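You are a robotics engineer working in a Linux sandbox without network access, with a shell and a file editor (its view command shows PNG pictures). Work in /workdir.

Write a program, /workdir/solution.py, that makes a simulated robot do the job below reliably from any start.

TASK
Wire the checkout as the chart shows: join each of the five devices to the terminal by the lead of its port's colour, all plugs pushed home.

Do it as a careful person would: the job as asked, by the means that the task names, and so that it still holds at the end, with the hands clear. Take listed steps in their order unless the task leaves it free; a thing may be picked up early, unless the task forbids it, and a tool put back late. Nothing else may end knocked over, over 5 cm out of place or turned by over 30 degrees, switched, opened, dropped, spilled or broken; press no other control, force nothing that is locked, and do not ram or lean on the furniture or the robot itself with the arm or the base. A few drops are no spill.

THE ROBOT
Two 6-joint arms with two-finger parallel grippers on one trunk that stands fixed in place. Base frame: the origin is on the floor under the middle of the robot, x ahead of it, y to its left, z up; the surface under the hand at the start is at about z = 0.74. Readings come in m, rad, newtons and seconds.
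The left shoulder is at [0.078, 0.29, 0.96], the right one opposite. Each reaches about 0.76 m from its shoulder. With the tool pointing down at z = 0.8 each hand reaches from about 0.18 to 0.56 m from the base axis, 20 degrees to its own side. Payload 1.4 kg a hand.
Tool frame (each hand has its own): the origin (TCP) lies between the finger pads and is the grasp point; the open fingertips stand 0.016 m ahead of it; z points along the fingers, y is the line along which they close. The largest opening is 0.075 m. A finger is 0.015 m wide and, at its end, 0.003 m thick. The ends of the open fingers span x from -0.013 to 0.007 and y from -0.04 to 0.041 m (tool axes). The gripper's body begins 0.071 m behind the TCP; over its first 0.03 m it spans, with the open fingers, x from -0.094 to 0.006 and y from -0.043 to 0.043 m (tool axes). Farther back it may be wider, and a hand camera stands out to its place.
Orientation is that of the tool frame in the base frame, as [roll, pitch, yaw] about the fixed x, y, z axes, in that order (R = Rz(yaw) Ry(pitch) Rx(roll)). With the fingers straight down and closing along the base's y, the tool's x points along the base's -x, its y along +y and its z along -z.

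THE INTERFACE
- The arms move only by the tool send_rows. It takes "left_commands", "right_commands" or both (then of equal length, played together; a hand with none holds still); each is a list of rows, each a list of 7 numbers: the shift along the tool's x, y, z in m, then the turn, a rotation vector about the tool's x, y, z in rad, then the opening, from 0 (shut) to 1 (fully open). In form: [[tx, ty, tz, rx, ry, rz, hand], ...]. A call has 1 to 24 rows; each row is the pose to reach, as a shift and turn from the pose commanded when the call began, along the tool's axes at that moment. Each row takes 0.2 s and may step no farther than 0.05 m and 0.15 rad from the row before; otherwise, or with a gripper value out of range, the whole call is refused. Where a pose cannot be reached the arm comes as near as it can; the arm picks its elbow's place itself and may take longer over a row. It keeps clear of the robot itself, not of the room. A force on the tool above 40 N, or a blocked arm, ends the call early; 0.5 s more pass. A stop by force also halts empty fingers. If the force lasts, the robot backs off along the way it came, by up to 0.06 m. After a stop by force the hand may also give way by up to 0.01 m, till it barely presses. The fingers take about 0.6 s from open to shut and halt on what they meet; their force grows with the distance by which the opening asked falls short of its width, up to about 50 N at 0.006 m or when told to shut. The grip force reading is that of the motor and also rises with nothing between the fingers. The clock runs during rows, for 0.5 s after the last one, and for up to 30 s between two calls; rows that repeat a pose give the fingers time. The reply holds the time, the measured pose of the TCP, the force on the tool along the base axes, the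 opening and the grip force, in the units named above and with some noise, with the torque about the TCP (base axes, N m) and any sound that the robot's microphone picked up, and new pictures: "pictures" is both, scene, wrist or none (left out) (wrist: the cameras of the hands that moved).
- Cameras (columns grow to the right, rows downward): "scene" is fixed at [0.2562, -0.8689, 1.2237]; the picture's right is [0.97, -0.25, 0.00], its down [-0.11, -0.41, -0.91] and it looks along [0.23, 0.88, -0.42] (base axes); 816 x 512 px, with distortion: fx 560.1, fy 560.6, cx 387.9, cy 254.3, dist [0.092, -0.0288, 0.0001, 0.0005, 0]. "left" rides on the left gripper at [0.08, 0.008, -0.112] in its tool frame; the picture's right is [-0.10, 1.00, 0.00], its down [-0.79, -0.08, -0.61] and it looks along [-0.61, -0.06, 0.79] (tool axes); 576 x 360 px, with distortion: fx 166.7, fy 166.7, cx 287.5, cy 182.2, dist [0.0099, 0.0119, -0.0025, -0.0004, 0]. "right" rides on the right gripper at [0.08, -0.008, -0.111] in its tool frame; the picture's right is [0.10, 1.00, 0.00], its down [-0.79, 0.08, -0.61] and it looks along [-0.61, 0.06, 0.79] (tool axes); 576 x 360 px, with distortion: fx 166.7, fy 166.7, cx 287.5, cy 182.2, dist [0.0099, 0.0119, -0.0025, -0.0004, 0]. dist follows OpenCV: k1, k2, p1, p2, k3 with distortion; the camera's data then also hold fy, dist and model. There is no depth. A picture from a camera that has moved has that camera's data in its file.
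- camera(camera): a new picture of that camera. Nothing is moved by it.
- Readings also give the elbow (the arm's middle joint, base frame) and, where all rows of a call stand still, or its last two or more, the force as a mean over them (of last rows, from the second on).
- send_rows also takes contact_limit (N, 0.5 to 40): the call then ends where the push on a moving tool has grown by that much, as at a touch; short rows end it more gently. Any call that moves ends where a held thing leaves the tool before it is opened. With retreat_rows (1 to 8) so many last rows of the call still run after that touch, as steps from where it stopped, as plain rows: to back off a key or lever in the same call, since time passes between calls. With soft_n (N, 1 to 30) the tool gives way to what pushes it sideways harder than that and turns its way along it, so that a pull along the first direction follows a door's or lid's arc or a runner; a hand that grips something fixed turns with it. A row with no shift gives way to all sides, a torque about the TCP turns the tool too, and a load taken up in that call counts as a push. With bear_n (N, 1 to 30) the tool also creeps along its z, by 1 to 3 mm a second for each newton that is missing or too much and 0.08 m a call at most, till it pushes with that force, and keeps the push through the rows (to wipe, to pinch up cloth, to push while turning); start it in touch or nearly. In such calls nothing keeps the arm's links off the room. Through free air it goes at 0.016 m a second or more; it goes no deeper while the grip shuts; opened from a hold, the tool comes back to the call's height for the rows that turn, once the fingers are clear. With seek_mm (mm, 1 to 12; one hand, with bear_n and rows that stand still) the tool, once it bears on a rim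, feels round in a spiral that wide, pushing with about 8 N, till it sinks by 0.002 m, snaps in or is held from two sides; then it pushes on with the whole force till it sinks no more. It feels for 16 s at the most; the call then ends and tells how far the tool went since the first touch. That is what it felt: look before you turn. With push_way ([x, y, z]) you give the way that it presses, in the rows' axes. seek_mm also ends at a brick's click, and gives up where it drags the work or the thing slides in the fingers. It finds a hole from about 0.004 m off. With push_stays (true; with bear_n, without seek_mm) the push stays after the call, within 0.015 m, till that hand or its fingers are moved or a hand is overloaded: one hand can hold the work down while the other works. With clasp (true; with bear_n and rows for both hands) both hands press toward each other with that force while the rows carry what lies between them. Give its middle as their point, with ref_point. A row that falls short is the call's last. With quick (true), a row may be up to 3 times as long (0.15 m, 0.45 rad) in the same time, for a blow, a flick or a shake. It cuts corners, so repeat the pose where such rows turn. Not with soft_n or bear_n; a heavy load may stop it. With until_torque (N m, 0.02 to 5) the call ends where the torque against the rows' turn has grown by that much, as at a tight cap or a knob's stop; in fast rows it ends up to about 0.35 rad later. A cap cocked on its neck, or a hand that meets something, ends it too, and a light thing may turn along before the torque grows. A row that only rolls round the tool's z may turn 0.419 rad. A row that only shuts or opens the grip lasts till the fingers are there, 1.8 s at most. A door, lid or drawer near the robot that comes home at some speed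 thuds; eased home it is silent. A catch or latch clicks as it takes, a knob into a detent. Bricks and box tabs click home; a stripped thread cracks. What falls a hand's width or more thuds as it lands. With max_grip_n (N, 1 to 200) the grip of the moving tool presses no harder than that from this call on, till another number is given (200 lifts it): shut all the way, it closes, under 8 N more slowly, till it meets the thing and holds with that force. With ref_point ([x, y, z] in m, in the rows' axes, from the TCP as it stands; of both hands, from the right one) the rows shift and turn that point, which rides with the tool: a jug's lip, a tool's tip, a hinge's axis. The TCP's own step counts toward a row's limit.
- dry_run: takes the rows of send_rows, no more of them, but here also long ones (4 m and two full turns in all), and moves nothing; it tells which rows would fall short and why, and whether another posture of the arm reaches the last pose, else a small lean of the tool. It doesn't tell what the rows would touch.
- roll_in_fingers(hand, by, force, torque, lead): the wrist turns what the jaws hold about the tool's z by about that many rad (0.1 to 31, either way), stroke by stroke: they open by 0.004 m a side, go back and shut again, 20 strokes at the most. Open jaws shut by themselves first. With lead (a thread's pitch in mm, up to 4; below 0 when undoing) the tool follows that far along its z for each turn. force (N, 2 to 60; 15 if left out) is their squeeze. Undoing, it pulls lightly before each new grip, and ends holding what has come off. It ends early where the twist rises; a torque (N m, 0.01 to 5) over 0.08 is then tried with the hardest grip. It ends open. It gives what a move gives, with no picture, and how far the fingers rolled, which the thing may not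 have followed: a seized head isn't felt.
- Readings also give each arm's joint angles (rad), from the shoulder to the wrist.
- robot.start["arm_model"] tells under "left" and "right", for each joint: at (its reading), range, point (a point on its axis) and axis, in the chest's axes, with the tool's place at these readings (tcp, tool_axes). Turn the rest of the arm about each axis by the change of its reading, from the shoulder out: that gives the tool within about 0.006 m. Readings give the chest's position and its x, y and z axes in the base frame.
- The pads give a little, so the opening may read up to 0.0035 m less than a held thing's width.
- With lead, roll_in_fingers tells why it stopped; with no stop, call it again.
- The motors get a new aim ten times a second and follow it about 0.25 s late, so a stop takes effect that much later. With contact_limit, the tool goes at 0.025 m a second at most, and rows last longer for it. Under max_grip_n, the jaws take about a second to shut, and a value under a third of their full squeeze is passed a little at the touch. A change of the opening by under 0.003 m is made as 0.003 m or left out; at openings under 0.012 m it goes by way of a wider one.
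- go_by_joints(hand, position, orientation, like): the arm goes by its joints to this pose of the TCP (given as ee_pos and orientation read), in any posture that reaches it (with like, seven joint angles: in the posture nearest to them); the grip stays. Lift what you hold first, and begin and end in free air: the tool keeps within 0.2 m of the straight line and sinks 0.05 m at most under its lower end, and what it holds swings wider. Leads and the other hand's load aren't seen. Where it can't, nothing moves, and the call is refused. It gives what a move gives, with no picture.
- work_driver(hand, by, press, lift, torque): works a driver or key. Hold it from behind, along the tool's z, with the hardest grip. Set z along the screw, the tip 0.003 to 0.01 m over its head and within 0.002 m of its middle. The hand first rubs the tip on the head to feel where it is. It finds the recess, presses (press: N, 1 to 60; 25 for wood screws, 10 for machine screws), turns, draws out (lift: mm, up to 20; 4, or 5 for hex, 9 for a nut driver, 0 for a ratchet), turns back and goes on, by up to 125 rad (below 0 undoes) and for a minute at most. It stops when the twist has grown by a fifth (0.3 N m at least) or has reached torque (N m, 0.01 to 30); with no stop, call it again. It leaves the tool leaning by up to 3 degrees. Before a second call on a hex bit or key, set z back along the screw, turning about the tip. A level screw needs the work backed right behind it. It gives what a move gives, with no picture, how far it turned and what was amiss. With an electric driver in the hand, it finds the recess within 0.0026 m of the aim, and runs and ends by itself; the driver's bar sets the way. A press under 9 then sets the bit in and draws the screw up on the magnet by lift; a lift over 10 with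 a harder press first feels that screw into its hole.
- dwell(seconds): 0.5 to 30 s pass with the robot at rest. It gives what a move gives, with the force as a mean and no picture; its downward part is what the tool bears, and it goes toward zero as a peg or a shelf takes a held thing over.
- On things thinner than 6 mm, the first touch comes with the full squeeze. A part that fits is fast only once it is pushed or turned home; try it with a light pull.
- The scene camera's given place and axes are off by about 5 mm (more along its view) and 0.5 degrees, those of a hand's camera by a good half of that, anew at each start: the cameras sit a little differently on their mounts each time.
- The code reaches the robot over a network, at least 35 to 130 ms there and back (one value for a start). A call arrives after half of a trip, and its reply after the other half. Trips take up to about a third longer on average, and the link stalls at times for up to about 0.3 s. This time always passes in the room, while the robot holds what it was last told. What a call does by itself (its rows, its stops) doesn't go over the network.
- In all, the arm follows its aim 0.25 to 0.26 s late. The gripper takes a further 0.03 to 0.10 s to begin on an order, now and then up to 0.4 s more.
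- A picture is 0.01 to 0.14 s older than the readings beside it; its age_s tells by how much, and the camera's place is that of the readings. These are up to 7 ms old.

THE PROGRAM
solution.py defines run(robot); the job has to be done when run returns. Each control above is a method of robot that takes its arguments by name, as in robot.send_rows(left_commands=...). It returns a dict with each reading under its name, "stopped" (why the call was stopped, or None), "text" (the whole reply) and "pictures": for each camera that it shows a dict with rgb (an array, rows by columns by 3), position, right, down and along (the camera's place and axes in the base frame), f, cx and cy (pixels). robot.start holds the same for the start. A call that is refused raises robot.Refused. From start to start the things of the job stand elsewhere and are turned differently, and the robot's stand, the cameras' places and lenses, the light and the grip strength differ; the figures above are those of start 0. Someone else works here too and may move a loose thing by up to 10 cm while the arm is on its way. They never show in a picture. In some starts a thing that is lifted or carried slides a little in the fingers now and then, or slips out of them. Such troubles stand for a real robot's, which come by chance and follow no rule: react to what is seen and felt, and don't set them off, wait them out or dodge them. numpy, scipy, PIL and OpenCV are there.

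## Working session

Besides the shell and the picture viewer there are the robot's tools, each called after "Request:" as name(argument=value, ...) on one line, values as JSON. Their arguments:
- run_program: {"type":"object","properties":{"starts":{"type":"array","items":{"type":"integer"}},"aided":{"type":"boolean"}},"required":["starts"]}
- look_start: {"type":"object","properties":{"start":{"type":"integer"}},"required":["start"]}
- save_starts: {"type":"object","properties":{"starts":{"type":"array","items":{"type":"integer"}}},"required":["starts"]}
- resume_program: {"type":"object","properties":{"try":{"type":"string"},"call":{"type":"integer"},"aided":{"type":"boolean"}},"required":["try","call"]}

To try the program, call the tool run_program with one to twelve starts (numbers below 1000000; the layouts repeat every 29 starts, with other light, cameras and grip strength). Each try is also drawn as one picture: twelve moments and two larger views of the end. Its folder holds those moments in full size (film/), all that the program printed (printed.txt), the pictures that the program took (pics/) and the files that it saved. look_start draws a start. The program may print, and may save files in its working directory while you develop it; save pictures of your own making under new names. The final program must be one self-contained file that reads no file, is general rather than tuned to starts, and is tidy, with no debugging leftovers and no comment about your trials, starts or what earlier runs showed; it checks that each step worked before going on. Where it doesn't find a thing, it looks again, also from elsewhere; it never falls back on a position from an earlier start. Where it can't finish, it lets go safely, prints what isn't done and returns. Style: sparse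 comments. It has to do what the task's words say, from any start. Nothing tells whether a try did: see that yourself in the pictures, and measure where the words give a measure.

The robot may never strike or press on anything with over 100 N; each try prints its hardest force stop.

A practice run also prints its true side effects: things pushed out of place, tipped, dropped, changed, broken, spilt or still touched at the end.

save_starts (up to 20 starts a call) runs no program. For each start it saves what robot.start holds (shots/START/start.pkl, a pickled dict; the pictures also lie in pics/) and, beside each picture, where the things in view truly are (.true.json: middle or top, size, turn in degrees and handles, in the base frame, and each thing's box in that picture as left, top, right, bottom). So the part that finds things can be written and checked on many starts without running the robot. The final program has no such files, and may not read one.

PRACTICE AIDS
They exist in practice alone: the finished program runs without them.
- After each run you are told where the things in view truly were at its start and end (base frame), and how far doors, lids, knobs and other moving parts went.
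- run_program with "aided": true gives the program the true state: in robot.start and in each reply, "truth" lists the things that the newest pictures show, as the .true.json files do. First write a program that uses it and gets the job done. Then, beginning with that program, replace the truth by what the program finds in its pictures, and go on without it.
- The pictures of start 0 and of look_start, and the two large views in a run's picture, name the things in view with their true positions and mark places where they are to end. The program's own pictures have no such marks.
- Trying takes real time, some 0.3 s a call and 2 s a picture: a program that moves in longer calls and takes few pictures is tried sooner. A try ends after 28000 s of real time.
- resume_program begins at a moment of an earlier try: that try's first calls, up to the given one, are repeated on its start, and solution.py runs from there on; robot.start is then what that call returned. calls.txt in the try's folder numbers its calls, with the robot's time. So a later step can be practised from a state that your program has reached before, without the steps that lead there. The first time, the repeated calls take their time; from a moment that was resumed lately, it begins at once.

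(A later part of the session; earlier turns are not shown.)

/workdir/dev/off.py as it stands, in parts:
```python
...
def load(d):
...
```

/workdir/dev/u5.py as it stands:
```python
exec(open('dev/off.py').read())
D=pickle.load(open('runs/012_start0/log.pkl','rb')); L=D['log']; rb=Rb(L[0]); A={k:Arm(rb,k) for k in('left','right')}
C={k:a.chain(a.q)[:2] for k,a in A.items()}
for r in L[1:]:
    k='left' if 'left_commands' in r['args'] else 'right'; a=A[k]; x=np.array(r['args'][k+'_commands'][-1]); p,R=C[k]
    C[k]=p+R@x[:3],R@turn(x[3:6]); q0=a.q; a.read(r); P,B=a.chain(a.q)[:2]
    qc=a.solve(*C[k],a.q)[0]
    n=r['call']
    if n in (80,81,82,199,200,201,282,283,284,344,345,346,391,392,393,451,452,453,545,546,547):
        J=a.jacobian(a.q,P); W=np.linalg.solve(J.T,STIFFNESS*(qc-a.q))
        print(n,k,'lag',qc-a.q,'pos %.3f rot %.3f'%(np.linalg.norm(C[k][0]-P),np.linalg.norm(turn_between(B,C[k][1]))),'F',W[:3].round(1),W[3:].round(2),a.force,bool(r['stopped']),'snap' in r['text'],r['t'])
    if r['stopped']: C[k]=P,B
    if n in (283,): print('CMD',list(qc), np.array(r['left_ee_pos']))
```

```bash
cd /workdir && python3 dev/u5.py; python3 - <<'E'
import pickle
D=pickle.load(open('/workdir/runs/018_start0/log.pkl','rb'))
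print(set(r['stopped'] for r in D['log'] if r.get('stopped')))
E
```

```text
80 left lag [-0.0243 -0.0229 -0.0774 -0.2774  0.0622 -0.0023] pos 0.116 rot 0.386 F [20.7 -3.5  0.1] [0.66 1.58 0.22] [-20.9   5.   -4. ] False False 96.9
81 left lag [-0.027  -0.0227 -0.0888 -0.3027  0.0675 -0.0031] pos 0.127 rot 0.423 F [24.8 -4.7 -0.1] [0.88 2.18 0.3 ] [-18.8   1.2  -1.8] False False 97.6
82 left lag [-0.0301 -0.0328 -0.0893 -0.3375  0.0783 -0.0028] pos 0.141 rot 0.470 F [22.5 -3.   0.7] [0.58 1.39 0.15] [-0.7 -0.3 -3. ] True True 98.9
199 left lag [-0.0084  0.0049 -0.0999 -0.3294  0.0129 -0.0043] pos 0.127 rot 0.424 F [32.9 -2.8 -6.6] [0.44 3.23 0.07] [-26.4   2.4   3.6] False False 206.8
200 left lag [-0.0095  0.006  -0.1083 -0.3635  0.0151 -0.0047] pos 0.139 rot 0.466 F [35.7 -3.  -7.6] [0.47 3.41 0.07] [-25.8   0.7   9.2] False False 207.6
201 left lag [-0.0135 -0.0166 -0.1129 -0.3947  0.0179 -0.006 ] pos 0.158 rot 0.524 F [32.  -1.6 -4.1] [ 0.24  2.71 -0.05] [ 0.3  0.3 -2.5] True False 208.9
282 left lag [-0.0082 -0.0134 -0.0833 -0.2254  0.0291 -0.0025] pos 0.102 rot 0.324 F [24.5 -2.1 -0.5] [0.5  2.92 0.21] [-16.9   0.6  -2.5] False False 279.6
283 left lag [-0.01   -0.0143 -0.0921 -0.2562  0.0316 -0.0016] pos 0.114 rot 0.365 F [27.1 -2.1 -0.9] [0.5  3.12 0.22] [-15.8   0.3  -2.1] False False 280.4
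CMD [np.float64(0.1355436005897947), np.float64(0.532909540463255), np.float64(1.9835772639972364), np.float64(-0.4106914531394002), np.float64(1.713638310844937), np.float64(0.20426182393589812)] [0.5038 0.2446 0.7877]
284 left lag [-0.0131 -0.0163 -0.0972 -0.3099  0.0383  0.    ] pos 0.130 rot 0.426 F [27.6 -1.5 -2. ] [0.42 2.64 0.17] [-1.1 -0.3 -2. ] True False 281.8
344 right lag [-0.0355 -0.0242 -0.0574 -0.258   0.0818 -0.0061] pos 0.105 rot 0.355 F [14.6  0.9  0.1] [-0.09  0.31  0.1 ] [-19.8  -4.8   2.2] False False 341.6
345 right lag [-0.0373 -0.0315 -0.0567 -0.2778  0.0872 -0.0048] pos 0.113 rot 0.383 F [12.6 -0.7  0.8] [ 0.22 -0.29  0.19] [-22.3  -4.9   2.1] False True 342.4
346 right lag [-0.0433 -0.028  -0.0723 -0.2966  0.0891 -0.0092] pos 0.124 rot 0.413 F [19.5  2.   0.6] [-0.33  1.01  0.1 ] [-23.2  -3.9   0.3] False False 343.2
391 right lag [ 0.0018 -0.0312 -0.0727 -0.3054 -0.0072  0.0034] pos 0.122 rot 0.409 F [15.1  0.   0.8] [0.07 0.34 0.04] [-20.7   1.    0.2] False False 387.8
392 right lag [ 0.0023 -0.0379 -0.0741 -0.3292 -0.0058  0.0017] pos 0.132 rot 0.441 F [13.7  0.2  1.4] [ 0.01 -0.15  0.01] [-19.4   1.3   0.5] False True 388.6
393 right lag [ 0.0021 -0.035  -0.0864 -0.3562 -0.0041  0.001 ] pos 0.143 rot 0.477 F [18.6 -0.1  0.7] [0.04 0.59 0.07] [-25.2   0.8   0. ] False False 389.3
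451 right lag [-0.0548 -0.0097 -0.0762 -0.2483  0.1126  0.0039] pos 0.110 rot 0.369 F [29.  11.3 -0.3] [-2.29  3.57 -0.66] [-18.1  -1.6   0.5] False False 451.2
452 right lag [-0.0551 -0.0153 -0.0785 -0.2671  0.1235  0.0028] pos 0.119 rot 0.398 F [28.4 10.6  0.2] [-2.16  3.22 -0.62] [-17.4  -2.9   1.1] False True 452.1
453 right lag [-0.0654 -0.0188 -0.0806 -0.3132  0.1423 -0.0046] pos 0.134 rot 0.453 F [28.7  8.6 -0.3] [-1.74  2.7  -0.34] [-1.8  0.  -1.4] True False 453.3
545 right lag [-0.0503 -0.0075 -0.0875 -0.2514  0.1156  0.0031] pos 0.114 rot 0.380 F [33.2 15.7 -0.1] [-3.16  4.49 -1.02] [-17.4  -1.3   0.7] False False 534.1
546 right lag [-0.0512 -0.0108 -0.0915 -0.2681  0.1239  0.0023] pos 0.122 rot 0.406 F [34.  16.   0.2] [-3.2   4.47 -1.04] [-25.   -6.6  -3. ] False True 534.9
547 right lag [-0.0564 -0.0105 -0.0984 -0.2961  0.1295  0.0024] pos 0.132 rot 0.441 F [37.1 17.2 -0. ] [-3.39  4.86 -1.07] [-25.7  -7.3  -2.1] False False 535.7
{'stopped in row 1 (right hand): the arm was blocked; the commanded pose is now the measured one', 'stopped in row 2 (left hand): the force on the tool passed its limit at 40 N (the readings are from after the stop); the commanded pose is now the measured one', 'stopped in row 1 (right hand): the force on the tool passed its limit at 49 N (the readings are from after the stop); the commanded pose is now the measured one', 'stopped in row 1 (left hand): the arm was blocked (hand on something outside); the commanded pose is now the measured one', 'stopped in row 1 (left hand): the arm was blocked; the commanded pose is now the measured one', 'stopped in row 1 (left hand): the force on the tool passed its limit at 40 N (the readings are from after the stop); the commanded pose is now the measured one', 'stopped in row 1 (right hand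): the arm was blocked (hand on something outside); the commanded pose is now the measured one', 'stopped in row 5 (left hand): the arm was blocked; the commanded pose is now the measured one', 'stopped in row 1 (right hand): the force on the tool passed its limit at 40 N (the readings are from after the stop); the commanded pose is now the measured one'}
```

```bash
cd /workdir && python3 dev/w1.py runs/018_start0 860 1112 12 | cut -c1-190 | grep -v check
```

```text
869 hold moved [-2.5  3.  -0.8] [-0.2 -0.3 -0.5] tip [-2.5  2.7 -0.7] score 0.86 | TRUE [0.403, -0.356, 0.748] -79.0 90 [0.74, 0.756]
880   step [-7.2  0.7  0.5] [ 0.  -0.1  0.1] | TRUE [0.487, 0.0, 0.777] -89.0 88 [0.768, 0.786]
895   step [5.8 0.2 2.4] [-0.  -0.1 -0.1] | TRUE [0.5, 0.0, 0.779] -89.0 89 [0.77, 0.788]
897   lean [ 7.9 -1.2  3. ] [-0.1 -0.3 -0.2] F 12 21.8 | lag 0.075 0.262 step 0.023 0.080 [24.9 10.6 -2.8] [-2.04  3.17 -0.57] dt 0.8  
898   lean [ 8.7 -1.3  3.5] [-0.1 -0.5 -0.4] F 15 16.6 | lag 0.097 0.337 step 0.023 0.080 [30.7 12.7 -3.1] [-2.45  3.79 -0.67] dt 0.8  
899   lean [ 1.4 -9.  -1.9] [-1.   2.  -0.5] F 21 2.3 | lag 0.143 0.497 step 0.047 0.160 [40.8 15.8 -3.2] [-3.08  4.72 -0.83] dt 1.3 STOP 
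900   step [ 5.7 -7.7 -0.3] [-0.4  1.1 -0.7] | TRUE [0.5, -0.008, 0.777] -90.0 87 [0.768, 0.786]
910   step [-8.4  2.1 -0.9] [0.4 0.  0.1] | TRUE [0.486, 0.001, 0.776] -89.0 89 [0.767, 0.784]
926   step [ 7.1 -0.3 -1.8] [ 0.1 -0.3 -0. ] | TRUE [0.501, -0.001, 0.774] -89.0 89 [0.766, 0.783]
928   lean [ 9.7 -1.  -0.7] [ 0.3 -0.7 -0.3] F 12 14.3 | lag 0.076 0.228 step 0.024 0.076 [34.4 17.3  2.7] [-3.96  6.48 -1.15] dt 0.8  
929   lean [13.1 -0.7 -0.2] [ 0.1 -0.8 -0.5] F 15 21.5 | lag 0.097 0.300 step 0.024 0.074 [33.9 14.9  3.2] [-3.44  5.79 -1.02] dt 0.8  
930   lean [13.5  0.7 -2.3] [ 0.4 -0.5 -0.2] F 25 3.3 | lag 0.177 0.567 step 0.081 0.267 [50.5 19.7  4. ] [-4.52  7.42 -1.32] dt 1.3 STOP SNAP
931   step [14.4  0.1 -1.8] [ 0.4 -0.7 -0.3] | TRUE [0.508, 0.0, 0.774] -89.0 90 [0.766, 0.783]
945 hold moved [-0.3  3.2  0.3] [-0.1 -0.6 -0.3] tip [-0.3  3.1  0.5] score 0.67 | TRUE [0.442, -0.177, 0.748] -80.0 91 [0.74, 0.757]
967 hold moved [-4.9  0.5  2.9] [-0.1  0.9  0.2] tip [-4.9  0.6  2.5] score 0.62 | TRUE [0.391, -0.118, 0.748] -160.0 90 [0.74, 0.756]
988 hold moved [-2.9  3.5  2.2] [-0.1  1.7 -1.5] tip [-2.9  2.9  1.5] score 0.74 | TRUE [0.415, -0.122, 0.748] -154.0 89 [0.74, 0.757]
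997   step [-8.   0.7  0.2] [ 0.2 -0.3 -0. ] | TRUE [0.493, -0.225, 0.773] -89.0 92 [0.764, 0.782]
1014   step [ 1.5 -0.4  0.1] [-0.  0.  0.] | TRUE [0.502, -0.226, 0.773] -89.0 91 [0.765, 0.782]
1016   step [ 1.6 -0.3  0.1] [-0.  0.  0.] | TRUE [0.502, -0.226, 0.773] -89.0 91 [0.765, 0.782]
1026   step [-7.1  0.2 -0.1] [-0.1 -0.2 -0.3] | TRUE [0.493, -0.225, 0.773] -89.0 93 [0.763, 0.782]
1042   step [ 2.  -0.7 -0.1] [-0.4  0.3 -0.1] | TRUE [0.503, -0.226, 0.773] -89.0 92 [0.764, 0.782]
1044   lean [5.8 0.2 1.5] [-0.3 -0.6  0. ] F 12 12.3 | lag 0.096 0.322 step 0.026 0.087 [23.5  2.1 -5.9] [-0.1   1.71  0.18] dt 0.8  
1045   lean [6.6 0.1 2. ] [-0.3 -0.8 -0.1] F 15 19.7 | lag 0.121 0.401 step 0.026 0.083 [30.2  2.1 -6.1] [-0.09  2.52  0.25] dt 0.7  
1046   lean [6.3 0.2 0.2] [-0.2 -0.3 -0.3] F 25 0.1 | lag 0.207 0.690 step 0.090 0.289 [44.6  2.3 -6.3] [-0.08  3.41  0.31] dt 1.2 STOP SNAP
1047   step [ 7.7 -0.2  0.2] [-0.1 -0.5 -0.5] | TRUE [0.508, -0.225, 0.773] -89.0 93 [0.763, 0.782]
1060 hold moved [0.3 3.3 0.7] [-0.4  0.5 -0.6] tip [0.3 3.  0.4] score 0.90 from | TRUE [0.365, -0.185, 0.748] -89.0 90 [0.74, 0.756]
1069   step [-8.4  1.2  0.7] [-0.1  0.3 -0.2] | TRUE [0.49, -0.071, 0.775] -90.0 81 [0.762, 0.787]
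1082   step [ 0.1  0.3 -0.9] [-0.1  0.4  0. ] | TRUE [0.498, -0.072, 0.773] -89.0 81 [0.761, 0.785]
1084   step [-0.   0.2 -1.1] [-0.   0.6  0.1] | TRUE [0.498, -0.072, 0.773] -89.0 81 [0.761, 0.785]
1094   step [-5.8  0.6  0.1] [ 0.3 -0.3  0.1] | TRUE [0.492, -0.072, 0.774] -89.0 91 [0.765, 0.782]
1105   step [ 3.8 -0.1 -0.1] [-0.2 -0.2 -0.1] | TRUE [0.501, -0.072, 0.773] -90.0 91 [0.765, 0.782]
1107   lean [ 9.3 -0.5  1.1] [ 0.3 -1.1 -0.5] F 12 16.4 | lag 0.081 0.269 step 0.024 0.073 [19.2  5.3 -0.5] [-0.95  2.08 -0.29] dt 0.8  
1108   lean [11.  -1.   1.8] [ 0.3 -1.4 -0.6] F 15 19.9 | lag 0.104 0.335 step 0.024 0.071 [28.8  9.1  0. ] [-1.75  3.79 -0.5 ] dt 0.8  
1109   lean [12.1 -0.4 -0.4] [ 0.5 -0.8 -0.5] F 25 1.3 | lag 0.184 0.599 step 0.082 0.264 [47.8 14.1  0.6] [-2.82  5.99 -0.77] dt 1.2 STOP SNAP
1110   step [13.5 -0.2  0.1] [ 0.7 -1.  -0.5] | TRUE [0.511, -0.072, 0.773] -90.0 92 [0.764, 0.782]
```

```bash
cd /workdir; ls; wc -l src/*.py dev/*.py; cat dev/mk.sh; cat src/a_arm.py
```

```text
__pycache__
dev
pics
runs
shots
solution.py
src
src_old
start0
tmp
  228 src/a_arm.py
  325 src/b_view.py
  163 src/c_plug.py
  327 src/d_job.py
  175 src/e_plan.py
   52 src/z_dev.py
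   27 dev/ba0.py
   31 dev/ba1.py
   74 dev/base.py
   20 dev/e1.py
   13 dev/e2.py
    1 dev/m.py
   37 dev/off.py
   17 dev/plot.py
   27 dev/reach.py
   14 dev/sheet.py
   20 dev/t1.py
   30 dev/t2.py
   49 dev/t3.py
   29 dev/t4.py
   14 dev/t5.py
   17 dev/u1.py
   19 dev/u2.py
   18 dev/u3.py
   22 dev/u4.py
   13 dev/u5.py
   11 dev/v1.py
   10 dev/v2.py
   62 dev/vis0.py
   29 dev/w1.py
   16 dev/x1.py
 1890 total
#!/bin/bash
cd /workdir; cat src/[a-e]_*.py src/z_dev.py $1 > solution.py; python3 -m py_compile solution.py
"""Wire the checkout: plug each lead into the two ports of its colour.

The port plates serve as landmarks. Every wrist picture refines the place of the
row of ports and the errors of the arms, so that plug and port are measured in one frame.
"""
import cv2
import numpy as np
from scipy import ndimage, special
from scipy.spatial.transform import Rotation

UP = np.array([0.0, 0.0, 1.0])
TABLE = 0.74
PORT_Z = TABLE + 0.034
COLOURS = ("red", "blue", "green", "yellow", "white")
PLATE = (0.014, 0.012)
HOLE = {"red": (0.003, 0.003), "blue": (0.0062, 0.0046), "green": (0.0065, 0.0027),
        "yellow": (0.0065, 0.0027), "white": (0.0021, 0.0021)}
LABEL = 0.018
COUNTER_RGB = np.array([107.0, 130.0, 120.0])
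GOOD_PLATE = (0.84, 0.68)

# Half sizes of a plug's body, and the length of the metal in front of it.
BODY = np.array([0.0148, 0.0088, 0.0078])
ROUNDING = 0.002
PIN = {"red": 0.010, "blue": 0.014, "green": 0.010, "yellow": 0.010, "white": 0.015}
FULL_TINT = {"red": 0.5, "blue": 0.25, "green": 0.16, "yellow": 0.35, "white": 0.2}
# How far a plug may differ from where it is expected: shifts and turns in its own axes.
LYING = np.array([0.01, 0.01, 1e-5, 1e-3, 1e-3, 0.2])
GRIPPED = np.array([0.001, 0.004, 0.0005, 0.01, 0.02, 0.01])
CARRIED = np.array([0.0005, 0.001, 0.001, 0.01, 0.03, 0.005])
ASKEW = np.array([0.004, 0.003, 0.003, 0.02, 0.2, 0.02])
SEATED = np.array([0.004, 0.001, 0.0005, 0.01, 0.01, 0.02])
CELL = 0.004

TILT = 0.6
OPEN = 0.032
FINGER = [(-0.011, 0.019, 0.016), (0.005, 0.019, 0.016), (-0.04, 0.025, -0.03), (-0.094, 0.043, -0.071)]
DEVICE_TOP = TABLE + 0.085
CARRY_Z = PORT_Z + 0.026
# Under a push the wrist gives, so the tip is lower than it reads, in m per N.
FLEX = 0.00006
# Offsets from a port's middle, along the row and up, for one try after another.
AIMS = 0.0013 * np.array([(0, 0), (0, -1), (0, 1), (1, 0), (-1, 0), (0, -2), (0, 2)])

JOINTS = [0, 1, 3, 4, 5, 6]
TRUNK_EDGE = np.array([0.16, 0.84])
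STIFFNESS = np.array([80.0, 80.0, 80.0, 10.0, 10.0, 10.0])
# Expected errors of an arm: joint offsets, sag, play, and the camera's turn and shift on its mount.
ARM_MEAN = np.r_[np.zeros(7), 0.001, np.zeros(16)]
ARM_SPREAD = np.r_[[0.02] * 3, [0.05] * 3, 1e-4, 0.0005, 0.0005, 0.004, 0.01, 0.01,
                   [0.003] * 6, [0.004] * 3, [0.003] * 3]
SLACK = np.array([0.001, 0.001, 0.0015, 0.002, 0.003, 0.003])


class Trouble(Exception):
    """A step did not work."""


def turn(vector):
    return cv2.Rodrigues(np.asarray(vector, float))[0]


def turn_between(start, end):
    return Rotation.from_matrix(end @ start.T).as_rotvec()


def heading(yaw):
    return np.array([np.cos(yaw), np.sin(yaw), 0.0])


def wrap(angle):
    return (angle + np.pi) % (2 * np.pi) - np.pi


def hand_axes(yaw, tilt):
    """Fingers down, leaning forward by tilt, with the camera behind them."""
    return turn(yaw * UP) @ turn([0, -tilt, 0]) @ np.diag([-1.0, 1.0, -1.0])


class Arm:
    def __init__(self, robot, name):
        self.robot, self.name = robot, name
        start = robot.start
        model = start["arm_model"][name]
        self.side = 1 if name == "left" else -1
        self.chest = np.array(start["chest position"])
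        self.rest, self.limits, self.axes, self.pivots = (
            np.array(model[key], float)[JOINTS] for key in ("at", "range", "axis", "point"))
        self.axes /= np.linalg.norm(self.axes, axis=1, keepdims=True)
        self.tcp = np.array(model["tcp"])
        self.tool = Rotation.from_matrix(np.array(model["tool_axes"]).T).as_matrix()
        self.shoulder = self.chest + self.pivots[0]
        self.errors = ARM_MEAN.copy()
        self.slack, self.push = np.zeros(6), np.zeros(6)
        self.q, self.play = self.rest.copy(), np.zeros(6)
        self.read(start)
        self.command = self.q.copy()
        self.grip = min(1.0, self.opening / 0.075)
        p, R = self.chain(self.q)[:2]
        picture = start["pictures"][name]
        axes = np.array([picture[key] for key in ("right", "down", "along")]).T
        self.mount = R.T @ (picture["position"] - p), Rotation.from_matrix(R.T @ axes).as_matrix()

    def chain(self, q):
        """The tool's place and axes, and the joints' axes and pivots."""
        R, t = np.eye(3), self.chest
        axes, pivots = np.empty((6, 3)), np.empty((6, 3))
        for j in range(6):
            axes[j], pivots[j] = R @ self.axes[j], R @ self.pivots[j] + t
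            R = R @ turn(self.axes[j] * (q[j] - self.rest[j]))
            t = pivots[j] - R @ self.pivots[j]
        return R @ self.tcp + t, R @ self.tool, axes, pivots

    def jacobian(self, q, point):
        axes, pivots = self.chain(q)[2:]
        return np.vstack([np.cross(axes, point - pivots).T, axes.T])

    def solve(self, p, R, seed=None):
        """Joint angles for a pose, and by how much they miss it."""
        if seed is None:
            swing = -np.arctan2(*(p - 0.2 * R[:, 2] - self.shoulder)[1::-1])
            seed = [swing, 0.6, 1.8, 0.2, 1.57, wrap(swing + np.arctan2(-R[0, 1], R[1, 1]))]
        q = np.array(seed, float)
        for _ in range(40):
            at, now, axes, pivots = self.chain(q)
            miss = np.r_[p - at, turn_between(now, R)]
            if np.abs(miss).max() < 1e-6:
                break
            J = np.vstack([np.cross(axes, at - pivots).T, axes.T])
            step = np.linalg.solve(J.T @ J + 1e-5 * np.eye(6), J.T @ miss)
            q = np.clip(q + step / max(1.0, np.abs(step).max() / 0.3), *self.limits.T)
        return q, np.linalg.norm(miss)

    def ease(self, p, R):
        """How far a pose is from the joints' limits, full stretch and the trunk; below 0 if out of reach."""
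        q, miss = self.solve(p, R)
        q = q - self.errors[:6]
        p, R = self.chain(q)[:2]
        over_trunk = np.linalg.norm(np.maximum((p + R @ self.mount[0])[::2] - TRUNK_EDGE, 0))
        return min((q - self.limits[:, 0]).min() - 0.06, (self.limits[:, 1] - q).min() - 0.06,
                   (q[2] - 0.32) / 2, 20 * (over_trunk - 0.033)) - 10 * miss

    def read(self, reply):
        name = self.name
        R = Rotation.from_euler("xyz", reply[name + "_orientation"]).as_matrix()
        q = self.solve(np.array(reply[name + "_ee_pos"]), R, np.array(reply[name + "_joint angles"])[JOINTS])[0]
        self.play = np.clip(self.play - (q - self.q) / 0.003, -1, 1)
        self.q = q
        self.opening = reply[name + "_opening"]
        self.force = np.array(reply[name + "_force"])
        p, R, axes, pivots = self.chain(q)
        links = [(pivots[1] + pivots[2]) / 2, (pivots[2] + pivots[3]) / 2, pivots[4], p - 0.11 * R[:, 2]]
        weight = sum(np.sum(np.cross(centre - pivots, -load * UP) * axes, 1) * (np.arange(6) <= last)
                     for centre, load, last in zip(links, (14, 10, 8, 9), (1, 2, 3, 5)))
        self.terms = np.hstack([np.eye(6), np.diag(weight), np.diag(self.play)])

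    def angles(self):
        return self.q + self.terms @ self.errors[:18] + self.slack

    def pose(self):
        return self.chain(self.angles())[:2]

    def camera(self, angles):
        p, R = self.chain(angles)[:2]
        axes = R @ self.mount[1] @ turn(self.errors[18:21])
        return p + R @ self.mount[0] + axes @ self.errors[21:], axes

    def send(self, commands, **options):
        """Play joint commands as rows."""
        p, R = self.chain(self.command)[:2]
        rows = []
        for q in commands:
            to, axes = self.chain(q)[:2]
            rows.append([float(x) for x in (*R.T @ (to - p), *R.T @ turn_between(R, axes), self.grip)])
        reply = self.robot.send_rows(**{self.name + "_commands": rows}, **options)
        self.read(reply)
        self.command = np.array(commands[-1])
        if reply["stopped"]:
            self.command, self.push = self.q.copy(), np.zeros(6)
        return reply

    def move(self, p, R, step=0.035):
        """Go along a straight line."""
        q = self.angles()
        lag = np.clip(self.command - self.q, -0.03, 0.03) + self.q - q
        start, axes = self.pose()
        swing = turn_between(axes, R)
        count = int(max(np.linalg.norm(p - start) / step, np.linalg.norm(swing) / (3 * step))) + 1
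        commands = []
        for share in np.arange(1, count + 1) / count:
            q = self.solve(start + share * (p - start), turn(share * swing) @ axes, q)[0]
            commands.append(q + lag)
        self.play_out(commands)

    def play_out(self, commands):
        rows, last = [], self.command
        for q in commands:
            (a, A), (b, B) = self.chain(last)[:2], self.chain(q)[:2]
            parts = int(max(np.linalg.norm(b - a) / 0.042, np.linalg.norm(turn_between(A, B)) / 0.125)) + 1
            rows += [last + (q - last) * (i + 1) / parts for i in range(parts)]
            last = q
        for i in range(0, len(rows), 24):
            reply = self.send(rows[i:i + 24])
            if reply["stopped"]:
                raise Trouble(f"the {self.name} arm was stopped: {reply['stopped']}")
        if np.linalg.norm(self.chain(self.command)[0] - self.chain(self.q)[0]) > 0.035:
            self.command = self.q.copy()
            raise Trouble(f"the {self.name} arm fell short")

    def shift(self, p, R, gain=1.0):
        """One small correction toward a pose."""
        q = self.angles()
        self.play_out([self.command + gain * (self.solve(p, R, q)[0] - q)])

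    def settle(self, p, R, within):
        for _ in range(6):
            if np.linalg.norm(self.pose()[0] - p) < within:
                return
            self.shift(p, R, 0.9)

    def set_grip(self, width):
        self.grip = width / 0.075
        self.send([self.command] * 3)

    def picture(self):
        return View(self, self.send([self.command], pictures="wrist")["pictures"][self.name])
```

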